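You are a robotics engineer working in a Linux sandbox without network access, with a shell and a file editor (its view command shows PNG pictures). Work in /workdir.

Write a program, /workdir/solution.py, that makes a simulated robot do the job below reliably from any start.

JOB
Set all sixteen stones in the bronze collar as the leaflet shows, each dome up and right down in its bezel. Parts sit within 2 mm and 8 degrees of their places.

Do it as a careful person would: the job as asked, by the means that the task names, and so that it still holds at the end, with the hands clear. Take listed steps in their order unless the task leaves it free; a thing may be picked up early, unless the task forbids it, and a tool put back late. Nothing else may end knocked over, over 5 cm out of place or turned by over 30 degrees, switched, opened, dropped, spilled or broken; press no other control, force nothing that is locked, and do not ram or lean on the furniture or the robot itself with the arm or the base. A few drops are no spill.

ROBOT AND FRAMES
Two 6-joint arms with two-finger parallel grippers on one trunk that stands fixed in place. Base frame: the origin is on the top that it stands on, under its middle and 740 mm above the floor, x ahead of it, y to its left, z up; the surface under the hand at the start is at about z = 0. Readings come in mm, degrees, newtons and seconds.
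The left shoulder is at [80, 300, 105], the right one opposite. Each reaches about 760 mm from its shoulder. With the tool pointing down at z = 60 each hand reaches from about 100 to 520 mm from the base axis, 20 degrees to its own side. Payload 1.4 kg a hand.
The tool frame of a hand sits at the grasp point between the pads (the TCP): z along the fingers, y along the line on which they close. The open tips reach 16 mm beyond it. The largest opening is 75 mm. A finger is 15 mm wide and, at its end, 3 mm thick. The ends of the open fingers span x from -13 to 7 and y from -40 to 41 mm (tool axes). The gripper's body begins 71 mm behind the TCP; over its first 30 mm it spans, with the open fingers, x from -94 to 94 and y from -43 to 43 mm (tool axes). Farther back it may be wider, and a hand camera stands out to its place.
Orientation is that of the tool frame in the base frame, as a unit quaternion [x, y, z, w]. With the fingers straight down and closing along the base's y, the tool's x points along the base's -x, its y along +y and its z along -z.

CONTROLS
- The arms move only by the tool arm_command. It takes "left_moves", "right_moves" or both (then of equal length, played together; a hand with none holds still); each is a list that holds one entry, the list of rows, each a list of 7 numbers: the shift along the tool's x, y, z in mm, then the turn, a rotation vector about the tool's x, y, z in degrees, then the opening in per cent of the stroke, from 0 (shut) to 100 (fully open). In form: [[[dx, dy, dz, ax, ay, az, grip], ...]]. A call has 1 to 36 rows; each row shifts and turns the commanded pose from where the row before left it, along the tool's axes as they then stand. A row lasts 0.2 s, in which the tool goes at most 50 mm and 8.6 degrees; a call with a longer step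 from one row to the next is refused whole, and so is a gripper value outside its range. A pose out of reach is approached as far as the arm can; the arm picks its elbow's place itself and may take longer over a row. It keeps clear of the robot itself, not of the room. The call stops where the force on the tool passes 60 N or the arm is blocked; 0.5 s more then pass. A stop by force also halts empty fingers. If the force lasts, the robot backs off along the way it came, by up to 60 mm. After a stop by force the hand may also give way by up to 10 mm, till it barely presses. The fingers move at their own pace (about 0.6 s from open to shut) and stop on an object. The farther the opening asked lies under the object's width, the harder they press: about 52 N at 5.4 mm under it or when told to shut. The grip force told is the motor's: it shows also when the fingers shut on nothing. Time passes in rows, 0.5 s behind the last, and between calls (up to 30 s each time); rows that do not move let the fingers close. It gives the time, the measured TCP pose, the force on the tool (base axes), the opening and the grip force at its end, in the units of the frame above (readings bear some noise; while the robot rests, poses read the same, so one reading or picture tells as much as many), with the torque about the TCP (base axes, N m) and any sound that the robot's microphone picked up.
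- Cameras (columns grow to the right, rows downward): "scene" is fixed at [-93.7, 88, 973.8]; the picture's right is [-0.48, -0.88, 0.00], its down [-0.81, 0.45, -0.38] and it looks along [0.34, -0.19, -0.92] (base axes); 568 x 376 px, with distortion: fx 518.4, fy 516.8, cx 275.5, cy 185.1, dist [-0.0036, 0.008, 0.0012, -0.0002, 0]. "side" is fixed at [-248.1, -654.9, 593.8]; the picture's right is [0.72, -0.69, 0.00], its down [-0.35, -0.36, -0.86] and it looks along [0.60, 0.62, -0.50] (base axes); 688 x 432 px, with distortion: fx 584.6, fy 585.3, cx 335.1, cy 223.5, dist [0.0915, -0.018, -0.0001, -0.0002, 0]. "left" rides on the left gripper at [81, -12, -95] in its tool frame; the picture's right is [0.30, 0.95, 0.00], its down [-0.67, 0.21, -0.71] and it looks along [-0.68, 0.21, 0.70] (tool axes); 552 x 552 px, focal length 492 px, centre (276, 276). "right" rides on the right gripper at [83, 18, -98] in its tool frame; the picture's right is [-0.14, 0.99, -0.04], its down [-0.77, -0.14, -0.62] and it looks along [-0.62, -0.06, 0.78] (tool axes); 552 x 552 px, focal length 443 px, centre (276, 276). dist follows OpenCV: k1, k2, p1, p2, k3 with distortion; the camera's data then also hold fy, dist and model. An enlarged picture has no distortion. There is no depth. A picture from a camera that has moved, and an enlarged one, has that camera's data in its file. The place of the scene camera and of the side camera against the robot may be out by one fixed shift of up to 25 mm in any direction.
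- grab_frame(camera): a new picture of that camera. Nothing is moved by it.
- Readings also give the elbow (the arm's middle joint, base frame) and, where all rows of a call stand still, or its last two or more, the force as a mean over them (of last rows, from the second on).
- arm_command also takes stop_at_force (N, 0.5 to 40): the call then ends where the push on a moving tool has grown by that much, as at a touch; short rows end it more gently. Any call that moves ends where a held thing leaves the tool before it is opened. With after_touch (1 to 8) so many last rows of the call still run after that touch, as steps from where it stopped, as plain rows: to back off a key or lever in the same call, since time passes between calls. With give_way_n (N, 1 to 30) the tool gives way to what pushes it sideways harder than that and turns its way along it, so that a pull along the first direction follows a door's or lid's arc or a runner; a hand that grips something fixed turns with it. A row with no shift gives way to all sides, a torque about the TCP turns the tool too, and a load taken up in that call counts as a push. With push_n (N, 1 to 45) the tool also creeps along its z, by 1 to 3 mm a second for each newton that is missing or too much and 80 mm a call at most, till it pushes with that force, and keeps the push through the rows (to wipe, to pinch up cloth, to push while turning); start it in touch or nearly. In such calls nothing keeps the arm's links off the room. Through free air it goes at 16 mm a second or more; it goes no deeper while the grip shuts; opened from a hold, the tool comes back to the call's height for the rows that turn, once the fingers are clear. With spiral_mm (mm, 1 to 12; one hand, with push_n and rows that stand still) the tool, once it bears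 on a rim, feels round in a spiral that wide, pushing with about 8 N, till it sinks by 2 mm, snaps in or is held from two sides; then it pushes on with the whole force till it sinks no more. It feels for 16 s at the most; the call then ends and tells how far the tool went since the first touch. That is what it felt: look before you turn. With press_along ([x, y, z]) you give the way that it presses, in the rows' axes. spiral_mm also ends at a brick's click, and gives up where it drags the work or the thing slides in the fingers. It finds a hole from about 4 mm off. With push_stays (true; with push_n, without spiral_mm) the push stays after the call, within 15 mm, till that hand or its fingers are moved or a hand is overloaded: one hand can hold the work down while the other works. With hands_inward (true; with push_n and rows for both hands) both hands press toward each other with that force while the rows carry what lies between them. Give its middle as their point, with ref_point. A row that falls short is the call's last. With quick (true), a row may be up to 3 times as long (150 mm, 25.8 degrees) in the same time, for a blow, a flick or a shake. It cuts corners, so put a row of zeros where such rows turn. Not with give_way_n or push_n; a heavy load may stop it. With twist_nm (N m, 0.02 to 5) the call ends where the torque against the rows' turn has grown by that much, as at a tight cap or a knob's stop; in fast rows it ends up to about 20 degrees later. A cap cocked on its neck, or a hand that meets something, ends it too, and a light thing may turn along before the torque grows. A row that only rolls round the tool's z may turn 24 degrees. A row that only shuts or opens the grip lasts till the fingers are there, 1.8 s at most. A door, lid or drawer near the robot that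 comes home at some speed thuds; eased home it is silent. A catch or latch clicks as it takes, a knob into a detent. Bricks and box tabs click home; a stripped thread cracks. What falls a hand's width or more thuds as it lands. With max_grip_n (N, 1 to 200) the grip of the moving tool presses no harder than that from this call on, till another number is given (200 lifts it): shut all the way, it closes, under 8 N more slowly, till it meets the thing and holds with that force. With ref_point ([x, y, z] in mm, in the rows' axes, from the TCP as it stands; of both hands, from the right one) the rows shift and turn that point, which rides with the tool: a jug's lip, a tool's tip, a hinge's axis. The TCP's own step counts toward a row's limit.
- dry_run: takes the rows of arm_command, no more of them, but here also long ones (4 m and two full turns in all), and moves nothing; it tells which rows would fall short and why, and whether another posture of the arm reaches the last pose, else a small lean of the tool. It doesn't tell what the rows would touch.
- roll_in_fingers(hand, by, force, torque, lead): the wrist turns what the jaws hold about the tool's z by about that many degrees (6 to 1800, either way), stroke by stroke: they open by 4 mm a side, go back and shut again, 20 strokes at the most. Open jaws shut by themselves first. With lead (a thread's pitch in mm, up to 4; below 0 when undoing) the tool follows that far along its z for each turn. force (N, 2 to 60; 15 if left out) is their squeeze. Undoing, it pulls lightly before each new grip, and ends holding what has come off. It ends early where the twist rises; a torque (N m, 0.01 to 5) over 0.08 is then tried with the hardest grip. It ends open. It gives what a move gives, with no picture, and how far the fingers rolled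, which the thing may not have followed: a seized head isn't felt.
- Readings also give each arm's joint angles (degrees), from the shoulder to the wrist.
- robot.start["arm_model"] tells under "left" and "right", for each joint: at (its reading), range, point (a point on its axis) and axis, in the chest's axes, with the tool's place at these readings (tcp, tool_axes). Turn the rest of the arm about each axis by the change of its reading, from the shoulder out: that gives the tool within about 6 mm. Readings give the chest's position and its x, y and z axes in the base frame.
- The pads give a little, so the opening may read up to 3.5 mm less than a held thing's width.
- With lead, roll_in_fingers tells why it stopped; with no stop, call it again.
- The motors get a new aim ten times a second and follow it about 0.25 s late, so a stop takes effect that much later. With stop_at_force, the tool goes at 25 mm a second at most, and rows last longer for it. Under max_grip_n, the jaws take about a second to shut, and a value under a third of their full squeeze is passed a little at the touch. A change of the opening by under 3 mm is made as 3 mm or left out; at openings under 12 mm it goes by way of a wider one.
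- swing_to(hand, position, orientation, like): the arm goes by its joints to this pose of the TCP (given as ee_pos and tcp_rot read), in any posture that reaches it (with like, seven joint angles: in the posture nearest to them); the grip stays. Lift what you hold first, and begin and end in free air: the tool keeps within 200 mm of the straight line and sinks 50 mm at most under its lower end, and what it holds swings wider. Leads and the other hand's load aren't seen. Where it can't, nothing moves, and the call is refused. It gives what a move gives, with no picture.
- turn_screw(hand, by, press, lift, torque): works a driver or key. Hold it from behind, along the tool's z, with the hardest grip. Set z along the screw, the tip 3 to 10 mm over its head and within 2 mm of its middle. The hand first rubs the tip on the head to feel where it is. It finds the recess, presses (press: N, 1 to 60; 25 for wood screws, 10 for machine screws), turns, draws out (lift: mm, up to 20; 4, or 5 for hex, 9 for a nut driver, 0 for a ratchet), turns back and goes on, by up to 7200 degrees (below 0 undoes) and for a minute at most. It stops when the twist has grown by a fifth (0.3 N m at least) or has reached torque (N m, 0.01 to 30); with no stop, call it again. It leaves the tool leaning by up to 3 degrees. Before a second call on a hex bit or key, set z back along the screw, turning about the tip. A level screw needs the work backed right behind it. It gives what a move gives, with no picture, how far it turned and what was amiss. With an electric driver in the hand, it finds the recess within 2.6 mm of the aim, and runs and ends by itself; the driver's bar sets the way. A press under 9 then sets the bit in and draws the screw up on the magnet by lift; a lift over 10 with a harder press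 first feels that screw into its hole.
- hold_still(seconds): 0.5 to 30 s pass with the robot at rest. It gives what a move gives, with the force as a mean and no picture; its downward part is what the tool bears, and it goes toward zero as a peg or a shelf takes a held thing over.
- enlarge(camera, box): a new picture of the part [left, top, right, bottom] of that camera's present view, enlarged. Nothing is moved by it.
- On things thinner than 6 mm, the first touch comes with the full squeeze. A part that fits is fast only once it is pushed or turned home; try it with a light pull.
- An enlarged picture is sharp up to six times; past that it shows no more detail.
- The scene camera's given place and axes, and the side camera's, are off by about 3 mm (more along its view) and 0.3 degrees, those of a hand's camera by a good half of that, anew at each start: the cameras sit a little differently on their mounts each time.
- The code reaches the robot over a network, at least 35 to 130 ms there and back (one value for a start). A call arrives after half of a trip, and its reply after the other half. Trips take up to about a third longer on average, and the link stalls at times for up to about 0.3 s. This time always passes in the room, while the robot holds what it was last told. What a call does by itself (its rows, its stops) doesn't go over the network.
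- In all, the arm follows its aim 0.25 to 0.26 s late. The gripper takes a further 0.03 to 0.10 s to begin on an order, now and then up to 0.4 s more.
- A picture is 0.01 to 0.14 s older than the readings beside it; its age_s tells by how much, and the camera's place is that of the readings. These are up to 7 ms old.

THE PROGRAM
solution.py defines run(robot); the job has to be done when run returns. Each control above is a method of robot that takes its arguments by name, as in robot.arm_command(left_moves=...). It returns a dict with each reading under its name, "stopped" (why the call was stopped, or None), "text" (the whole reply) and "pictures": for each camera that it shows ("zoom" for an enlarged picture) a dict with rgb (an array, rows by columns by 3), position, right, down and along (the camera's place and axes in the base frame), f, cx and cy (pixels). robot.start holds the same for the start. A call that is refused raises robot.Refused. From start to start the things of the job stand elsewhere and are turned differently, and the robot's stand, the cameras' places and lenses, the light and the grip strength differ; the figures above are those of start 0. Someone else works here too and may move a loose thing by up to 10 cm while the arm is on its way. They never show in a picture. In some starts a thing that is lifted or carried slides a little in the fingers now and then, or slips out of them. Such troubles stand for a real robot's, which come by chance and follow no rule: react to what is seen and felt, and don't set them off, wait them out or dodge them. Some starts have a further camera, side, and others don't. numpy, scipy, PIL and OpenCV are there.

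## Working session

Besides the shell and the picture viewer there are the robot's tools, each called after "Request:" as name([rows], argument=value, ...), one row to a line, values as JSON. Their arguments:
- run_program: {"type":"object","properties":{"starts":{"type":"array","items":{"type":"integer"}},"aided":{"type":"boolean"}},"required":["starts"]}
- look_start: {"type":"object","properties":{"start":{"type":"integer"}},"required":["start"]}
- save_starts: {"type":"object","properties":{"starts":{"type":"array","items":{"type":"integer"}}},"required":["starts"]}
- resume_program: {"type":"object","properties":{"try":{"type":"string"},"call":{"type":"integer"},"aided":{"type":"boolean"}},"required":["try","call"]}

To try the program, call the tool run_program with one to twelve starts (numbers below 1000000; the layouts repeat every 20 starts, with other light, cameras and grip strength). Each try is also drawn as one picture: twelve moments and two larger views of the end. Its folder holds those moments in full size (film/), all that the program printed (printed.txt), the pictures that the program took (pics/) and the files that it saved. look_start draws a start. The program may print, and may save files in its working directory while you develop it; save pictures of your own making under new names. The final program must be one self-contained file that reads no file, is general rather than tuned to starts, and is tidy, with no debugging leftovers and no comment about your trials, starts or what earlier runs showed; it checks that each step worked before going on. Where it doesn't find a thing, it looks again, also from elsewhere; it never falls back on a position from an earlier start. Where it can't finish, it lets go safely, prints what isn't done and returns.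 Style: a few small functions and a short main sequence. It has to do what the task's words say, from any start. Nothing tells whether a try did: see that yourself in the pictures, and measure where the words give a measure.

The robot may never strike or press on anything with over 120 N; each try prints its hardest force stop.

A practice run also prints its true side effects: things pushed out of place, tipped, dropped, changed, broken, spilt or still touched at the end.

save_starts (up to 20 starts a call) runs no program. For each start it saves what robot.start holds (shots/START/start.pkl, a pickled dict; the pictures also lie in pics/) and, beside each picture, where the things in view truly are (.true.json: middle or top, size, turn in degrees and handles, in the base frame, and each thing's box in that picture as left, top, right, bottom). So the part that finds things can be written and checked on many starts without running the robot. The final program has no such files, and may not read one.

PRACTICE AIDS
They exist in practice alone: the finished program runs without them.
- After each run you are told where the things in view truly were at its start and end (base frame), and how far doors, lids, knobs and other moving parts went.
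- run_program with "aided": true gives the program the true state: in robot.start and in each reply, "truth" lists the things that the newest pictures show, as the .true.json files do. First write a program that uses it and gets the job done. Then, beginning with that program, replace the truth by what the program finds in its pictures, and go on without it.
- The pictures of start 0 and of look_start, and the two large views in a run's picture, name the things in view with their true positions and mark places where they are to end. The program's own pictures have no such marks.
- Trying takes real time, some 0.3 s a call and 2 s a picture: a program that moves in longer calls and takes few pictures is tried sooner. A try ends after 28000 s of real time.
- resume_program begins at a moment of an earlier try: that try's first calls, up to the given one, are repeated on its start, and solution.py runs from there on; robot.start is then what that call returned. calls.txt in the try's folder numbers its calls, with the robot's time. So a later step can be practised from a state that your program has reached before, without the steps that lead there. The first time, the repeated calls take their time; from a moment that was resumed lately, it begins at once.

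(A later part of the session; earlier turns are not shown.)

```bash
cd /workdir && ls && wc -l src/*.py && cat build.sh && cat dev/hook.py && cat dev/sum.sh && cat dev/show.py
```

```text
bak
build.sh
dev
out
pics
runs
shots
solution.py
src
start0
  150 src/p0_geometry.py
   56 src/p1_shapes.py
   62 src/p2_view.py
  220 src/p3_arm.py
  115 src/p4_collar.py
  192 src/p5_scene.py
  157 src/p6_stones.py
  177 src/p7_calibrate.py
  181 src/p8_survey.py
  140 src/p9a_plan.py
  269 src/p9b_handle.py
 1719 total
cd /workdir && cat src/p*.py > dev/core.py
"""logging harness"""
from ld import *
import core,os,traceback,resource,copy
class Proxy:
    def __init__(s,r,n=0): s.r=r;s.n=n;s.start=r.start;s.Refused=r.Refused;s.clock=r.start.get('clock',0);s.truth=r.start.get('truth')
    def __getattr__(s,k):
        f=getattr(s.r,k)
        def g(**kw):
            s.n+=1;x=f(**kw);s.clock=x.get('clock',s.clock)
            if x.get('truth') and k!='arm_command': s.truth=x['truth']
            t=x.get('text','')
            if k=='arm_command':
                if x['stopped']: P('!! STOP',x['stopped'])
                if 'out of reach' in t: P('!! REACH',t[t.index('out of reach')+45:].split('\n')[0])
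                for l in t.split('\n'):
                    if 'sound' in l.lower() or 'thud' in l.lower(): P('!! SOUND',l[:150])
                for h in('left','right'):
                    if h+'_moves' in kw and np.linalg.norm(x[h+'_contact_force'])>22: P('!! FORCE',h,x[h+'_contact_force'])
            return x
        return g
G=dict(depth=0,views=[],ims={},calls=[])
def P(*a): print('%4d %4d %4d'%(G['px'].n,G['px'].clock,time.process_time()),' '*G['depth'],*a,file=G['out'])
def ps(T): return '(%.1f %.1f %.1f t%.0f h%.0f)'%(*T[:3,3],tilt(T),heading(T))
def nm(o): return o.kind[:5]+'-'+o.cut.name[:4]
def img(k,im): G['ims'].setdefault(k,[]).append(cv2.imencode('.jpg',im,[1,92])[1])
def wrap(name,pre=None,post=None):
    f=getattr(core,name)
    def g(*a,**k):
        if pre: pre(*a,**k)
        G['depth']+=bool(pre)
        try: r=f(*a,**k)
        except Trouble as e:
            if not hasattr(e,'said'): P('!! TROUBLE',name,e);e.said=1
            raise
        except Exception:
            if name not in('advance','check_collar'): raise
            P('!! CRASH',traceback.format_exc());G['crashes']=G.get('crashes',0)+1
            if G['crashes']>6: raise
            raise Trouble('CRASH')
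        finally: G['depth']-=bool(pre)
        if post: post(r,*a,**k)
        return r
    g.__name__=name;setattr(core,name,g)
def state(sc):
    s=copy.copy(sc);s.arms=[copy.copy(a) for a in sc.arms]
    s.working=s.arms[sc.arms.index(sc.working)] if sc.working else None
    for a in s.arms:
        a.robot=None;a.reply={k:v for k,v in a.reply.items() if k not in('pictures','arm_model','text','truth')};a.lens=copy.copy(a.lens);a.lens.rgb=None;a.lens.hidden=np.broadcast_to(np.uint8(0),a.lens.hidden.shape)[:,:0];a.shape=sc.arms[0].lens.hidden.shape
    return pickle.dumps(s)
def unstate(b,px=None):
    s=pickle.loads(b)
    for a in s.arms: a.robot=px;a.lens.hidden=np.zeros(a.shape,np.uint8)
    return s
def install():
    look=Arm.look
    def lk(arm,*a):
        v=look(arm,*a);v.n=G['px'].n+1
        G['views'].append(dict(n=v.n,hand=arm.hand,camera=v.camera,tool=v.tool,white=arm.white,width=arm.read('width'),truth=G['px'].truth));return v
    Arm.look=lk
    def cp(tag,sc,*x): G['calls'].append((tag,G['px'].n,state(sc),x))
    wrap('calibrate',lambda sc:G.update(sc=sc),lambda r,sc:P('cal',round(sc.scale,3),ps(sc.collar),[(a.bracket-a.eye)[:3,3] for a in sc.arms],G['mis']))
    wrap('fit_calibration',None,lambda r,a,s,*x:G.update(mis=(len(s),round(float(r[2]),2))))
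    wrap('read_leaflet',lambda sc:cp('leaf',sc),lambda r,sc:P('leaflet',[b.kind[:3] for b in sc.bezels[::2]],[a.white for a in sc.arms]))
    wrap('take_stock',lambda sc:cp('stock',sc),lambda r,sc:P('stock',len(sc.stones),'trays',len(sc.trays),'missing',[k for k in(*KINDS,HOWLITE) if sc.misses(k)]))
    wrap('find_again',lambda sc,k:P('find_again',k,sc.last_handled))
    def sg(r,sc,arm,kind,p,*a): G['last']=r;G.setdefault('S',[]).append(r);del G['S'][:-6];G['views'][-1].update(kind=kind,p=p,hidden=cv2.imencode('.png',r.view.hidden)[1])
    wrap('sight',None,sg)
    def fc(r,sc,S,cut,p): G['fits'][cut]=max(r,key=lambda f:f.score)
    wrap('fit_cut',None,fc)
    def i0(sc,k,p): G.update(S=[],fits={},ns=len(sc.stones))
    def i1(r,sc,k,p):
        ok=len(sc.stones)>G['ns'];F=G['fits']
        G['calls'].append(('inspect',G['px'].n,None,(k,p,[s.view.n for s in G['S']],{c.name:(f.score,f.pose) for c,f in F.items()},ok)))
        if not F: P('inspect',k,p,'no fit',len(G['S']));return
        c=max(F,key=lambda c:F[c].score);f=F[c]
        P('inspect',k[:5],'OK' if ok else 'no',len(G['S']),c.name[:4],ps(f.pose),'h%.1f'%(f.pose[2,3]-sc.table()),'d%.0f'%math.dist(p,f.pose[:3,3]),[round(float(x.score),2) for x in F.values()])
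        for s in (G['S']*3)[:3]: img('inspect',draw(s.view,sc.body(c),f.pose,130,22,'%d %.2f%s'%(s.view.n,f.score,'' if ok else ' NO')))
    wrap('inspect',i0,i1)
    def a0(sc,b): cp('advance',sc,sc.bezels.index(b));P('== advance',sc.bezels.index(b),nm(b))
    wrap('advance',a0)
    wrap('pick',lambda sc,m:P('pick',m.arm.hand,nm(m.stone),ps(m.stone.pose),'slant %.0f w %.0f cost %.0f/%.0f'%(m.hold.slant,m.hold.width,m.cost,m.hold.cost)),lambda r,sc,m:P(' width',m.arm.read('width')))
    def ss(f,sc,arm,st,ex,*a):
        v=G['last'].view;e=st.pose if arm.load else inv(v.tool)@ex
        P('spot','held' if arm.load else 'lying','%.2f seen %.2f'%(f.score,f.seen),f.pose[:3,3].round(1),'d',(f.pose-e)[:3,3].round(1),twist(f.pose@inv(e))[3:].round(0))
        G['calls'].append(('spot',v.n,None,(st.kind,st.cut.name,e,f.pose,f.score,bool(arm.load))))
        img('spot',draw(v,sc.body(st.cut),v.tool@f.pose,160,20,'%d %.2f'%(v.n,f.score)))
    wrap('spot_stone',None,ss)
    wrap('put_down',lambda sc,arm,b=None:(cp('put',sc,sc.bezels.index(b) if b else None),P('put_down')),lambda r,sc,*a:P(' at',sc.last_handled))
    wrap('set_stone',lambda sc,arm,b:P('set'))
    wrap('let_go',lambda arm,*a:P('let_go',ps(arm.tool()@arm.load.pose) if arm.load else '','off',(arm.tool()-G['goal'])[:3,3] if a else '',arm.read('contact_force')))
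    wrap('seating_pose',None,lambda r,sc,arm,c,seat:(G.update(goal=r),P('tool-goal',(arm.tool()-r)[:3,3],twist(inv(r)@arm.tool())[3:].round(1))))
    def tc(r,v,c,s,*a):
        if len(a)>1:
            p=v.tool[:3,3];P('collar',r[1],round(r[2],2),apply(r[0]@inv(c),p)-p,twist(inv(c)@r[0])[3:]);G['views'][-1].update(hidden=cv2.imencode('.png',v.hidden)[1]);G['calls'].append(('track',v.n,None,(c,s,r)))
    wrap('track_collar',None,tc)
    wrap('relocate_collar',lambda sc:G.update(c0=sc.collar),lambda r,sc:P('collar stays') if sc.collar is G['c0'] else P('!! relocated',ps(G['c0']),ps(sc.collar)))
    wrap('refine',None,lambda r,*a,**k:G.update(R=G.get('R',[])[-1:]+[r]))
    def se(r,sc,arm,b,c):
        f=G['R'][-1];v=G['last'].view;P('seated' if r else '!! NOT SEATED',nm(b),'%.2f seen %.2f'%(f.score,f.seen),twist(inv(c@b.seat)@f.pose).round(1))
        G['calls'].append(('seated',v.n,None,(b.kind,b.cut.name,c@b.seat,f.score,r)))
        img('final' if G.get('fin') else 'spot',draw(v,sc.body(b.cut),f.pose,160,20,'%d S%d %.2f'%(v.n,r,f.score)))
    wrap('looks_seated',None,se)
    wrap('examine_bezel',lambda sc,b:P('examine_bezel',nm(b)),lambda r,sc,b:P('filled' if b.filled else '!! UNSET'))
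    wrap('check_collar',lambda sc:(cp('check',sc),P('== check'),G.update(fin=1)),lambda r,sc:G.update(fin=0))
    wrap('recover',lambda sc:P('recover'))
def main(robot,resume=None,body=None):
    G['out']=open('log.txt','w',buffering=1);G['px']=px=Proxy(robot)
    if resume:
        tag,n,b,x=next(c for c in load('/workdir/runs/%s/log.pkl'%resume[0])['calls'] if c[1]==resume[1] and c[2]);px.n=n
        sc=G['sc']=unstate(b,px);cuts={c.name:c for c in CUTS}
        for o in sc.stones+sc.bezels+[a.load for a in sc.arms if a.load]: o.cut=cuts[o.cut.name]
        Scene.__init__=lambda s,r:s.__dict__.update(sc.__dict__)
        G['mis']=0
        for k in ['make_room','calibrate','read_leaflet','take_stock'][:{'leaf':2,'stock':3}.get(tag,4)]: setattr(core,k,lambda sc:None)
    install();core.print=lambda t:P('PRINT',t) if ':' in t and not t.startswith('Not') else print(t)
    try: (body or core.run)(px)
    except Exception: P('!! CRASH',traceback.format_exc());print('CRASH')
    if G.get('sc') and G['sc'].collar is not None: P('end filled',sum(b.filled for b in G['sc'].bezels))
    P('end mem',resource.getrusage(0).ru_maxrss//1024)
    pickle.dump(dict(views={v['n']:v for v in G['views']},calls=G['calls'],scene=state(G['sc']),truth0=robot.start.get('truth')),open('log.pkl','wb'))
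    for k,ims in G['ims'].items():
        per={'inspect':72}.get(k,50)
        for i in range(0,len(ims),per): mont([cv2.imdecode(x,1) for x in ims[i:i+per]],12 if k=='inspect' else 10,'%s%d.jpg'%(k,i//per))
class Run:
    def __init__(s,name):
        s.dir='/workdir/runs/'+name;s.d=load(s.dir+'/log.pkl');s.V=s.d['views'];s.calls=s.d['calls'];s.sc=s.state(s.d['scene'])
        s.F=dict(zip(sorted(s.V),sorted(glob.glob(s.dir+'/pics/*zoom.png'),key=lambda p:int(p.split('/')[-1][:-9]))[-len(s.V):]))
    def state(s,b):
        sc=unstate(b)
        for o in sc.stones+sc.bezels+[a.load for a in sc.arms if a.load]: o.cut=CUT[o.cut.name]
        return sc
    def view(s,n):
        e=s.V[n];v=picview(s.F[n],e['white']);v.read=v.camera;v.camera=e['camera'];v.tool=e['tool'];v.n=n;v.e=e;v.arm=s.sc.arms[e['hand']=='right']
        v.hide([apply(v.tool,b) for b in finger_bodies(e['width'])],1.0)
        if 'hidden' in e: v.hidden=cv2.imdecode(e['hidden'],0)
        return v
    def of(s,tag): return [c for c in s.calls if c[0]==tag]
CUT={c.name:c for c in CUTS}
# summary of a run's logs
for d in runs/$1*; do echo "#### $d"; grep -E '!!| cal |stock|end mem' $d/log.txt | cut -c1-150 | awk '{k=$0; sub(/^ *[0-9]+ +[0-9]+ +[0-9]+ +/,"",k); c[k]++; if(c[k]<3) print}' | tr -s ' ' | head -${2:-25}; done
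from hook import *
ims=[]
size=int(sys.argv[1])
for a in sys.argv[2:]:
    if 'start' in a: r=Run(a);continue
    n=int(a)+1;v=r.view(n);im=bgr(v)
    for c in r.calls:
        if c[0]=='spot' and c[1]==n: poly(im,hull(v.project(apply(v.tool@c[3][3],r.sc.body(CUT[c[3][1]])))),(255,0,255))
        if c[0]=='seated' and c[1]==n: poly(im,hull(v.project(apply(c[3][2],r.sc.body(CUT[c[3][1]])))),(255,0,255))
        if c[0]=='inspect' and n in c[3][2] and c[3][3]:
            k=max(c[3][3],key=lambda k:c[3][3][k][0]);poly(im,hull(v.project(apply(c[3][3][k][1],r.sc.body(CUT[k])))),(255,0,255))
    cv2.drawContours(im,cv2.findContours(v.hidden,1,2)[0],-1,(0,255,0),1)
    im=cv2.resize(im,(size,size),interpolation=cv2.INTER_AREA);cv2.putText(im,a,(3,14),0,.5,(0,255,255),1);ims.append(im)
mont(ims,min(len(ims),1600//size),'out/show.jpg')
```

```bash
cd /workdir && cat src/p0_geometry.py src/p1_shapes.py src/p2_view.py
```

```text
"""Set sixteen stones in the bronze collar as the leaflet shows.

Both arms are calibrated against the collar's outline, the leaflet is read, and each stone
is then found, stood dome up if need be, and lowered into its bezel under the hand's camera.
Lengths are in mm and angles in degrees; poses are 4 x 4 matrices.
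"""
import math
from collections import Counter
from contextlib import suppress
from dataclasses import dataclass
from functools import cache, cached_property
from itertools import chain, cycle, islice, product

import cv2
import numpy as np
from scipy import ndimage
from scipy.spatial.transform import Rotation


class Trouble(Exception):
    """A step did not work out."""


# ---------------------------------------------------------------- geometry

X, Y, Z = 0, 1, 2
UP = np.array([0.0, 0.0, 1.0])


def pose(rotation, position):
    T = np.eye(4)
    T[:3, :3], T[:3, 3] = rotation, position
    return T


def shift(x, y, z):
    return np.array([[1, 0, 0, x], [0, 1, 0, y], [0, 0, 1, z], [0, 0, 0, 1.0]])


def turn(axis, angle):
    T, i, j = np.eye(4), (axis + 1) % 3, (axis + 2) % 3
    T[i, i] = T[j, j] = math.cos(math.radians(angle))
    T[j, i] = math.sin(math.radians(angle))
    T[i, j] = -T[j, i]
    return T


def inv(T):
    return pose(T[:3, :3].T, -T[:3, :3].T @ T[:3, 3])


def apply(T, points):
    return np.asarray(points) @ T[:3, :3].T + T[:3, 3]


def twist(T):
    """Shift and rotation vector of a pose."""
    return np.concatenate([T[:3, 3], Rotation.from_matrix(T[:3, :3]).as_rotvec(degrees=True)])


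def untwist(v):
    return pose(cv2.Rodrigues(np.radians(np.asarray(v[3:6], float)))[0], v[:3])


def unit(v):
    return v / (np.linalg.norm(v, axis=-1, keepdims=True) + 1e-12)


def angle_between(a, b):
    return np.degrees(np.arccos(np.clip(unit(a) @ unit(b), -1, 1)))


def tilt(T):
    return angle_between(T[:3, Z], UP)


def distance(A, B):
    return np.linalg.norm(A[:3, 3] - B[:3, 3])


def heading(T):
    return math.degrees(math.atan2(T[1, 0], T[0, 0]))


def lifted(points, z=0.0):
    """Points of a plane as points in space."""
    points = np.asarray(points, float)
    return np.concatenate([points, np.full(points.shape[:-1] + (1,), z)], -1)


def hull(points):
    return cv2.convexHull(np.asarray(points, np.float32))[:, 0].astype(float)


def resample(polygon, count):
    """Evenly spaced points on an anticlockwise polygon, and their outward normals."""
    polygon = np.vstack([polygon, polygon[:1]])
    arc = np.concatenate([[0], np.cumsum(np.linalg.norm(np.diff(polygon[:, :2], axis=0), axis=1))])
    at = (np.arange(count) + np.array([[0.4], [0.5], [0.6]])) * arc[-1] / count
    before, points, after = np.stack([np.interp(at, arc, column) for column in polygon.T], -1)
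    return points, unit((after - before)[:, [Y, X]]) * (1, -1)


def ramp(value, zero, one):
    return np.clip((value - zero) / (one - zero), 0, 1)


def grid(*axes):
    return np.array(list(product(*axes)), float)


def box(frame, low, high):
    """An obstacle: the transform into its own axes, and its half size."""
    low, high = np.asarray(low, float), np.asarray(high, float)
    return inv(frame @ shift(*(low + high) / 2)), (high - low) / 2


def bounds(frame, points):
    return box(frame, points.min(0), points.max(0))


def gaps(points, boxes):
    """Distance of each point from the nearest box, negative inside."""
    frames, halves = (np.array(column) for column in zip(*boxes))
    over = np.abs(frames[:, :3, :3] @ points.T + frames[:, :3, 3:]) - halves[..., None]
    return (np.sqrt(np.square(np.maximum(over, 0)).sum(1)) + np.minimum(over.max(1), 0)).min(0)


def ranges(origin, rays, boxes):
    """How far each ray goes till it meets a box."""
    nearest = np.full(len(rays), 1e4)
    for frame, half in boxes:
        walls = (np.array([[-1], [1]]) * half - apply(frame, origin))[..., None] / (frame[:3, :3] @ rays.T + 1e-9)
        enters, leaves = walls.min(0).max(0), walls.max(0).min(0)
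        nearest = np.where((0 < enters) & (enters < np.minimum(leaves, nearest)), enters, nearest)
    return nearest


def jacobian(function, x, step=1e-3):
    value = function(x)
    return value, np.stack([(function(x + step * e) - value) / step for e in np.eye(len(x))], -1)


def newton_step(residual, J, weight, offset, sigma):
    """Weighted Gauss-Newton step under a prior that lies at -offset, with spread sigma."""
    prior = 1 / np.square(sigma)
    return -np.linalg.solve(J.T @ (J * weight[:, None]) + np.diag(prior),
                            J.T @ (weight * residual) + prior * offset)


# ---------------------------------------------------------------- the parts, at scale 1

def polar(radius, angle):
    """Collar coordinates: the origin is the middle of the neck, and the collar hangs toward -y."""
    return np.stack([radius * np.sin(np.radians(angle)), -radius * np.cos(np.radians(angle))], -1)


def collar_outline():
    outer, inner = np.linspace(-96.9, 96.9, 195), np.linspace(99.8, -99.8, 101)
    return np.vstack([polar(124.84 + 4.95 * np.abs(np.cos(np.pi * outer / SCALLOP)), outer), polar(51.12, inner)])


SCALLOP = 21
COLLAR = collar_outline()
COLLAR_EDGE, COLLAR_NORMAL = map(lifted, resample(COLLAR, 520))
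PAD = np.array([(-137, -140), (137, -140), (137, 34), (-137, 34)])
RIM_HEIGHT = 4.8
HALF_HEIGHT, CHAMFER_WIDTH, CHAMFER_HEIGHT = 7.5, 0.84, 1.07
# Rings of a stone's dome: share of the outline, and height over the stone's middle.
DOME = ((1, 3.72), (0.95, 4.75), (0.85, 5.63), (0.7, 6.28), (0.5, 6.93), (0.25, 7.35))


class Cut:
    """A shape of stone about its middle, with the dome toward +z; it looks the same in so many turns."""

    def __init__(self, name, outline, turns):
        self.name, self.outline, self.turns = name, hull(outline), turns
        self.waist = self.outline[self.outline[:, X] > self.outline[:, X].max() - 0.01, Y].mean()
        sides = unit(np.roll(self.outline, -1, 0) - self.outline)[:, ::-1] * (1, -1)
        mitres = sides + np.roll(sides, 1, 0)
        foot = self.outline - CHAMFER_WIDTH * mitres / (mitres * sides).sum(1, keepdims=True)
        self.body = np.vstack([lifted(foot, -HALF_HEIGHT), lifted(self.outline, CHAMFER_HEIGHT - HALF_HEIGHT)]
                              + [lifted(self.outline * share, z) for share, z in DOME])


def drop_outline(width, length):
    return np.vstack([(0, length / 2), CIRCLE * width - (0, (length - width) / 2)])


CIRCLE = polar(0.5, np.arange(0, 360, 10))
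HEXAGON = Cut("hexagon", polar(9.5, np.arange(30, 360, 60)), 6)
SQUARE = Cut("square", [np.multiply(c, s) for c in ((6.95, 5.5), (5.5, 6.95)) for s in product((1, -1), (1, -1))], 4)
ROUND = Cut("cabochon", CIRCLE * 14.85, 36)
OVAL = Cut("oval", CIRCLE * (15.9, 23.9), 2)
DROP = Cut("drop", drop_outline(17.9, 25.9), 1)
LARGE_DROP = Cut("large drop", drop_outline(22.9, 31.35), 1)

# The leaflet's steps, from the middle of each row outward: cut, radius and angle of the bezels.
STEPS = ((HEXAGON, 67, 0), (SQUARE, 67, 27), (SQUARE, 67, 54), (ROUND, 67, 81), (LARGE_DROP, 105, 0),
         (DROP, 105, 21), (DROP, 105, 42), (OVAL, 105, 63), (OVAL, 105, 84))
# Hue, its spread, and least saturation of the coloured kinds; howlite is white, the fingers' rubber dark.
KINDS = {"carnelian": (4, 17, 0.55), "amber": (42, 12, 0.56), "malachite": (128, 30, 0.33),
         "turquoise": (181, 22, 0.33), "lapis": (229, 17, 0.42), "amethyst": (273, 25, 0.32)}
HOWLITE, RUBBER = "howlite", "rubber"


# ---------------------------------------------------------------- pictures

def camera_pose(picture):
    axes = np.column_stack([picture["right"], picture["down"], picture["along"]])
    return pose(Rotation.from_matrix(axes).as_matrix(), picture["position"])


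def sample(image, uv, outside=0):
    uv = (uv - 0.5).astype(np.float32)
    return cv2.remap(image, uv[..., 0], uv[..., 1], cv2.INTER_LINEAR, borderValue=outside)


class View:
    """A white-balanced picture, its camera's pose, and a mask of what is hidden in it."""

    def __init__(self, picture, camera, white):
        self.rgb = (picture["rgb"] / white).astype(np.float32)
        self.f, self.centre = picture["f"], np.array([picture["cx"], picture["cy"]])
        self.camera = camera
        self.hidden = np.zeros(self.rgb.shape[:2], np.uint8)

    def project(self, points, camera=None):
        camera = self.camera if camera is None else camera
        local = (np.asarray(points) - camera[:3, 3]) @ camera[:3, :3]
        return local[..., :2] / np.maximum(local[..., 2:], 1) * self.f + self.centre

    def ray(self, uv):
        return unit(lifted((np.asarray(uv) - self.centre) / self.f, 1) @ self.camera[:3, :3].T)

    def at_height(self, uv, z):
        ray = self.ray(uv)
        return self.camera[:3, 3] + ray * (z - self.camera[Z, 3]) / np.minimum(ray[..., 2:], -1e-3)

    def px_per_mm(self, point):
        return self.f / max(1.0, (point - self.camera[:3, 3]) @ self.camera[:3, Z])

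    def cover(self, points, margin=0):
        """Mask of a convex body, grown by a margin in pixels."""
        corners = np.clip(hull(self.project(points)), -2e4, 2e4).astype(np.int32)
        mask = cv2.fillConvexPoly(np.zeros_like(self.hidden), corners, 1)
        return cv2.polylines(mask, [corners], True, 1, 1 + 2 * int(margin))

    def hide(self, bodies, margin):
        for body in bodies:
            self.hidden |= self.cover(body, margin * self.px_per_mm(body[0]))

    def hide_boxes(self, boxes, within=5e3, above=-1e3):
        """Hide those parts of the boxes that lie within a range of the camera and above a height."""
        rows, columns = self.hidden.shape
        rays = self.ray(grid(np.arange(0.5, 92) * rows / 92, np.arange(0.5, 92) * columns / 92)[:, ::-1])
        reach = ranges(self.camera[:3, 3], rays, boxes)
        mask = (reach < within) & (self.camera[Z, 3] + reach * rays[:, Z] > above)
        self.hidden |= cv2.resize(cv2.dilate(mask.reshape(92, 92).astype(np.uint8), None), (columns, rows))

    def shows(self, uv):
        return sample(self.hidden, uv, outside=1) == 0

    def flatten(self, image, plane, xs, ys):
        """The image as it lies on a plane; rows run along ys and columns along xs."""
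        return sample(image, self.project(apply(plane, lifted(np.dstack(np.meshgrid(xs, ys))))))
```

```bash
cd /workdir && cat src/p3_arm.py src/p4_collar.py
```

```text
# ---------------------------------------------------------------- the arms

UPPER_ARM, FOREARM, WRIST_DROP = 264.0, (245.0, 60.0), 74.0
DOWN = turn(Y, 180)
WRIST_TO_TOOL = shift(-44, 0, -166.3) @ DOWN
JOINT_LOW = np.array([-135, -75, 24, -84, 8, -114])
JOINT_HIGH = np.array([150, 105, 171, 85, 172, 114])
BASE_PLAY = 0.11
FRICTION_LAG = np.array([0.14, 0.18, 0.23, 0.18, 0.14, 0.17])
FORCE_LIMIT = 32
STROKE = 75.0
TIP = 16.0
# A finger from its tip up: z, least x, greatest x and thickness, in the tool's axes.
FINGER = ((16, -5, 7, 2.7), (-6, -30, 7, 7), (-50, -90, 10, 28), (-72, -90, 10, 28))


def link_frames(side, q):
    """Frames of the hand's pitch link and of the tool; side is 1 for the left arm, else -1."""
    pitch = (shift(60, 300 * side, 105) @ turn(Z, -side * q[0]) @ shift(20, 0, 0) @ turn(Y, q[1])
             @ shift(0, 0, UPPER_ARM) @ turn(Y, q[2] - 90) @ shift(FOREARM[0], 0, FOREARM[1])
             @ turn(Y, q[3] - 90) @ shift(0, 0, -WRIST_DROP))
    return pitch, pitch @ turn(X, side * (q[4] - 90)) @ turn(Z, side * q[5]) @ WRIST_TO_TOOL


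def forward(side, q):
    return link_frames(side, q)[1]


def inverse(side, tool):
    """Joint angles for a tool pose; out of reach, those of the stretched arm."""
    wrist = tool @ inv(WRIST_TO_TOOL)
    x, y, z = wrist[:3, 3] - (60, 300 * side, 105)
    swing = math.degrees(math.atan2(y, x))
    R = turn(Z, -swing) @ wrist
    pitch, lean, roll = math.atan2(R[0, 2], R[2, 2]), math.asin(-R[1, 2]), math.atan2(R[1, 0], R[1, 1])
    out, up = math.hypot(x, y) - 20 + WRIST_DROP * math.sin(pitch), z + WRIST_DROP * math.cos(pitch)
    span, fore = math.hypot(out, up), math.hypot(*FOREARM)
    rise = math.acos(np.clip((UPPER_ARM ** 2 + span ** 2 - fore ** 2) / (2 * UPPER_ARM * span), -1, 1))
    bend = math.acos(np.clip((span ** 2 - UPPER_ARM ** 2 - fore ** 2) / (2 * UPPER_ARM * fore), -1, 1))
    shoulder, elbow = math.atan2(out, up) - rise, bend + math.atan2(FOREARM[1], FOREARM[0])
    return np.degrees([-side * math.radians(swing), shoulder, elbow, pitch + math.pi - shoulder - elbow,
                       math.pi / 2 + side * lean, side * roll])


def joint_room(q):
    return min((q - JOINT_LOW).min(), (JOINT_HIGH - q).min())


def finger_bodies(width):
    """Convex pieces of the fingers and the palm, in the tool's axes."""
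    bodies = [np.array([(x, sign * (width / 2 + out), z) for z, x0, x1, thick in pair
                        for x in (x0, x1) for out in (0, thick)])
              for sign in (1, -1) for pair in zip(FINGER, FINGER[1:])]
    return bodies + [grid((-90, 5), (-45, 45), (-58, -72))]


class Arm:
    """One arm, with a model of how its true pose differs from its readings."""

    # Spread of the errors: base pose, offsets of joints 2 to 6, wrist sag, camera bracket.
    ERROR_SIGMA = np.array([4, 4, 4, 1, 1, 3, 1, 1, 3, 3, 3, 0.6, 0.6, 2.5, 2.5, 2.5, 0.25, 0.25, 0.25])

    def __init__(self, robot, hand):
        self.robot, self.hand, self.side = robot, hand, 1 if hand == "left" else -1
        self.reply = robot.start
        picture = robot.start["pictures"][hand]
        axes = Rotation.from_matrix(np.transpose(robot.start["arm_model"][hand]["tool_axes"]))
        self.aim = pose(axes.as_matrix(), self.read("ee_pos"))
        self.bracket = inv(self.aim) @ camera_pose(picture)
        self.eye = self.bracket.copy()
        self.white = np.ones(3)
        self.lens = View(picture, self.eye, self.white)
        self.errors = np.zeros(len(self.ERROR_SIGMA))
        self.play = 0.0
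        self.opening = STROKE
        self.load = None
        self.rested = True
        self.mishaps = []

    def read(self, name):
        return self.reply[f"{self.hand}_{name}"]

    def reading(self):
        return pose(Rotation.from_quat(self.read("tcp_rot")).as_matrix(), self.read("ee_pos"))

    def joints(self):
        return inverse(self.side, self.reading())

    def faults(self, q, play, errors):
        """The true base's offset, the joints' offsets and the true camera bracket."""
        sag = np.sin(np.radians([q[1] + q[2] + q[3] - 180, q[4] - 90])) * errors[11:13]
        base = shift(60, 300 * self.side, 105)
        offsets = np.array([play, *errors[6:8], *errors[8:10] - sag, errors[10]])
        return base @ untwist(errors) @ inv(base), offsets, self.bracket @ untwist(errors[13:])

    def camera_at(self, q, play=0.0, errors=None):
        base, offsets, bracket = self.faults(q, play, self.errors if errors is None else errors)
        return base @ forward(self.side, q + offsets) @ bracket

    def tool(self):
        """Where the tool truly is."""
        return self.camera_at(self.joints(), self.play) @ inv(self.eye)

    def solve(self, tool):
        """The joint readings at which the tool truly has this pose."""
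        base, offsets, bracket = self.faults(inverse(self.side, tool), 0.0, self.errors)
        q = inverse(self.side, inv(base) @ tool @ self.eye @ inv(bracket))
        return q - self.faults(q - offsets, 0.0, self.errors)[1]

    def line(self, start, goal, step):
        """Joint angles along a straight way on which the hand turns as the joints allow."""
        first, last = forward(self.side, start), forward(self.side, goal)
        count = math.ceil(max(distance(first, last) / step, np.abs(goal - start).max() / 6, 1))
        way = []
        for share in np.arange(1, count + 1) / count:
            q = start + share * (goal - start)
            tool = forward(self.side, q)
            tool[:3, 3] = first[:3, 3] + share * (last - first)[:3, 3]
            straight = inverse(self.side, tool)
            way.append(np.clip(straight, JOINT_LOW - 2, JOINT_HIGH + 2))
        return way

    def send(self, control, rows, width, **options):
        moves = [[[*map(float, row), float(100 * min(1, width / STROKE))] for row in rows]]
        try:
            return control(**{f"{self.hand}_moves": moves}, **options)
        except self.robot.Refused as refusal:
            raise Trouble(f"a move was refused: {refusal}") from refusal

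    def rehearse(self, tools, width):
        rows = [twist(inv(a) @ b) for a, b in zip([self.aim, *tools], tools)]
        return self.send(self.robot.dry_run, rows, width)["text"]

    def can_follow(self, way, width):
        """Whether the robot's guard against touching itself lets the arm go this way."""
        tools = [forward(self.side, q) for q in way[::-math.ceil(len(way) / 36)][::-1]]
        return "fall short" not in self.rehearse(tools, width)

    def can_work_at(self, tool, width):
        """Whether that guard leaves some room to spare at this pose and above it."""
        tool = forward(self.side, self.solve(tool))
        inward = min(np.array([(60, 300 * self.side), (0, 0)]) - tool[:2, 3], key=np.linalg.norm)
        probes = [shift(*6 * unit(inward), z) @ tool for z in (-2, 30)] if np.linalg.norm(inward) < 225 else []
        return not any("no clear posture" in self.rehearse([probe], width) for probe in probes)

    def play_rows(self, rows, **options):
        before = self.joints()[0]
        self.reply = self.send(self.robot.arm_command, rows, self.opening, **options)
        self.play = np.clip(self.play + before - self.joints()[0], -BASE_PLAY, BASE_PLAY)
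        self.rested = False
        if self.reply["stopped"] or "out of reach" in self.reply["text"]:
            self.aim = self.reading()
            raise Trouble(f"a move ended early: {self.reply['stopped'] or 'out of reach'}")

    def rows_along(self, way):
        rows, last = [], self.aim
        for tool in (forward(self.side, q) for q in way):
            step = twist(inv(last) @ tool)
            parts = math.ceil(max(np.linalg.norm(step[:3]) / 48, np.linalg.norm(step[3:]) / 8.4, 1))
            stops = [untwist(step * i / parts) for i in range(parts + 1)]
            rows += [twist(inv(a) @ b) for a, b in zip(stops, stops[1:])]
            last = tool
        return rows

    def follow(self, way):
        """Move through these joint angles; half of what the soft joints leave over is made up in the next move."""
        lead = FRICTION_LAG * np.tanh(10 * (way[-1] - [self.joints(), *way][-5:][0]))
        rows, force = self.rows_along(np.array([*way, way[-1]]) + lead), np.linalg.norm(self.read("contact_force"))
        for i in range(0, len(rows), 36):
            self.play_rows(rows[i:i + 36])
        miss = twist(inv(forward(self.side, way[-1])) @ self.reading())
        self.aim = forward(self.side, way[-1] + lead) @ untwist(0.5 * miss)
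        if np.linalg.norm(miss[:3]) > 25 or np.linalg.norm(miss[3:]) > 7:
            raise Trouble("a move fell short")
        if np.linalg.norm(self.read("contact_force")) > max(FORCE_LIMIT, force):
            raise Trouble("the hand met something")

    def go(self, tool, step=8.0):
        goal = np.clip(self.solve(tool), JOINT_LOW - 2, JOINT_HIGH + 2)
        self.follow(self.line(self.joints(), goal, step))

    def settle(self, tool, within):
        """Go to a pose, and again while the tool rests too far off; tell how far off it ends."""
        for _ in range(3):
            self.go(tool)
            if distance(self.tool(), tool) < within:
                break
        return distance(self.tool(), tool)

    def set_opening(self, width, force=200):
        self.opening = float(np.clip(width, 0, STROKE))
        self.play_rows(np.zeros((2, 6)), max_grip_n=force)
        return self.read("width")

    def look(self, point=None, radius=0.0):
        """A picture from the hand: all of it, or enlarged round a point."""
        if not self.rested:
            self.reply, self.rested = self.robot.hold_still(seconds=0.5), True
        height, width = self.lens.hidden.shape
        box = [0, 0, width, height]
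        if point is not None:
            self.lens.camera = self.tool() @ self.eye
            half = int(np.clip(radius * self.lens.px_per_mm(point), width / 12, min(width, height) / 2))
            u, v = np.clip(self.lens.project(point), half, (width - half, height - half))
            box = [int(u) - half, int(v) - half, int(u) + half, int(v) + half]
        picture = self.robot.enlarge(camera=self.hand, box=box)["pictures"]["zoom"]
        q = inverse(self.side, camera_pose(picture) @ inv(self.bracket))
        view = View(picture, self.camera_at(q, self.play), self.white)
        view.joints, view.play, view.tool = q, self.play, view.camera @ inv(self.eye)
        view.hide([apply(view.tool, body) for body in finger_bodies(self.read("width"))], 1.0)
        return view

    def sight(self):
        """The line of sight through the half of the picture that is free of the fingers, in the tool's axes."""
        return unit(self.eye[:3, :3] @ (0, -0.26, 1))

    def gazing(self, point, rotation, reach):
        return shift(*point) @ rotation @ shift(*-(self.eye[:3, 3] + reach * self.sight()))


# ---------------------------------------------------------------- seeing the collar

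def goldness(rgb):
    return (rgb[..., 1] - rgb[..., 2]) / (rgb[..., 1] + rgb[..., 2] + 12)


def peak_offset(values, index):
    """Sub-sample place of each row's peak."""
    rows = np.arange(len(index))
    a, b, c = (values[rows, index + i] for i in (-1, 0, 1))
    return np.clip(0.5 * (a - c) / np.minimum(a - 2 * b + c, -1e-6), -1, 1)


def edge_normals(view, points, normals, camera=None):
    """The normals of level edges, as they lie in the picture."""
    along = view.project(points + 0.1 * np.cross(UP, normals), camera) - view.project(points, camera)
    return unit(along)[:, ::-1] * (-1, 1)


def collar_edges(view, camera, scale, reach):
    """Search across the expected outline for the step from bronze to the dark pad."""
    points = COLLAR_EDGE * scale
    uv = view.project(points, camera)
    normal = edge_normals(view, points, COLLAR_NORMAL, camera)
    steps = np.arange(-reach - 5, reach + 5.1, 0.5)
    lines = uv[:, None] + normal[:, None] * steps[:, None]
    rgb, shown = sample(view.rgb, lines), view.shows(lines)
    gold, level = goldness(rgb), rgb @ (0.4, 0.6, -0.7)
    fall = -ndimage.gaussian_filter1d(level, 1.5, axis=1, order=1)[:, 10:-10]
    inside, outside = np.s_[:, 2:-18], np.s_[:, 18:-2]
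    score = fall / (np.abs(level[inside]) + 10) * shown[inside] * shown[outside]
    typical = np.percentile(gold[shown], 75) if shown.any() else 1.0
    score *= (gold[inside] - gold[outside] > 0.35 * typical) & (gold[inside] > 0.55 * typical)
    best = np.clip(score.argmax(1), 1, score.shape[1] - 2)
    found = score[np.arange(len(best)), best] > 0.02
    edge = uv + normal * (steps[best + 10] + 0.5 * peak_offset(fall, best))[:, None]
    return found, edge[found], normal[found], shown.all(1).sum()


def track_collar(view, collar, scale, reaches, doubt=30.0):
    """Refine the collar's pose in a picture; give it, its edge points and their share of those in view."""
    start, state = inv(collar) @ view.camera, np.zeros(8)
    sigma = [doubt] * 3 + [doubt / 5] * 3 + [0.3, 0.15]
    for reach in reaches:
        camera = start @ untwist(state)
        found, edge, normal, expected = collar_edges(view, camera, scale, reach)
        if found.sum() < 25:
            return collar, 0, 0.0
        points = COLLAR_EDGE[found] * scale
        wall = np.outer(((camera[:3, 3] - points) * COLLAR_NORMAL[found]).sum(1) > 0, UP)
        for _ in range(4):
            miss, J = jacobian(lambda v: v[6] + (normal * (
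                view.project(points - wall * v[7], start @ untwist(v)) - edge)).sum(1), state)
            noise = max(0.15, 1.5 * np.median(np.abs(miss)))
            weight = 1 / (noise ** 2 + (miss / 2) ** 2 + (miss / 3) ** 4 / noise ** 2)
            state = state + newton_step(miss, J, weight, state, sigma)
    count = int((np.abs(miss) < 0.8).sum())
    return view.camera @ inv(start @ untwist(state)), count, count / max(expected, 1)


def match_collar(view, plane, half, cell, shapes):
    """For each scale and yaw, how well and where the collar's shape matches on a plane."""
    xs = np.arange(-half, half, cell)
    gold = view.flatten(goldness(view.rgb) * (1 - view.hidden), plane, xs, xs)
    for scale, yaw in shapes:
        pattern = np.zeros((101, 101), np.float32)
        for polygon, sign in ((PAD, -1), (COLLAR, 1)):
            corners = apply(turn(Z, yaw), lifted(polygon))[:, :2] * scale / cell + 50
            cv2.fillPoly(pattern, [np.round(corners * 16).astype(np.int32)], sign, shift=4)
        for sign in (1, -1):
            pattern[pattern == sign] /= (pattern == sign).sum()
        _, score, _, (i, j) = cv2.minMaxLoc(cv2.matchTemplate(gold, pattern, cv2.TM_CCORR))
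        yield score, scale, plane @ shift(xs[i + 50], xs[j + 50], 0) @ turn(Z, yaw)


def best_track(view, matches):
    """Of these rough matches, the one that tracks best: pose, edge points, their share, and scale."""
    fits = [(*track_collar(view, guess, scale, (30, 20, 12, 6, 3, 3)), scale) for _, scale, guess in matches]
    return max(fits, key=lambda fit: fit[1])


def search_collar(view, scales, height):
    """Find the collar anywhere in a picture; give its pose and scale, or None."""
    matches = match_collar(view, shift(300, 0, height), 460, 4, product(scales, range(0, 360, 7)))
    collar, _, _, scale = best_track(view, sorted(matches, key=lambda match: -match[0])[:8])
    collar, count, share, _ = best_track(view, [(0, scale, collar @ turn(Z, SCALLOP * i)) for i in range(-3, 4)])
    if count < 0.6 * len(COLLAR_EDGE) or share < 0.82 or angle_between(collar[:3, Z], UP) > 12:
        return None
    return collar, scale


def fit_calibration(arms, sightings, collar, scale):
    """Fit the arms' errors and the collar's pose and scale to all sightings; give these two, and the misfit."""
    sigma = np.concatenate([[100, 100, 20, 30, 0.1]] + [Arm.ERROR_SIGMA] * len(arms))
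    prior = np.r_[collar[:2, 3], 28, heading(collar), 1, np.zeros(len(sigma) - 5)]
    x = np.concatenate([collar[:3, 3], [heading(collar), scale]] + [arm.errors for arm in arms])
    focus = shift(0, -50, 220)

    def misses(x):
        errors, result = dict(zip(arms, np.split(x[5:], len(arms)))), []
        for arm, joints, play, seen in sightings:
            camera = shift(*x[:3]) @ turn(Z, x[3]) @ pose(seen[:3, :3], seen[:3, 3] * x[4])
            model = arm.camera_at(joints, play, errors[arm])
            result.append(twist(inv(model @ focus) @ camera @ focus) / (0.4, 0.4, 0.4, 0.1, 0.1, 0.1))
        return np.concatenate(result)

    for softness in (1e3, 10, 3):
        miss, J = jacobian(misses, x)
        x = x + newton_step(miss, J, 1 / np.hypot(1, miss / softness), x - prior, sigma)
    for arm, errors in zip(arms, np.split(x[5:], len(arms))):
        arm.errors = errors
    misfit = max(np.sqrt(np.mean(misses(x) ** 2)), *(np.linalg.norm(arm.errors[:2]) / 5 for arm in arms))
    return shift(*x[:3]) @ turn(Z, x[3]), x[4], misfit
```

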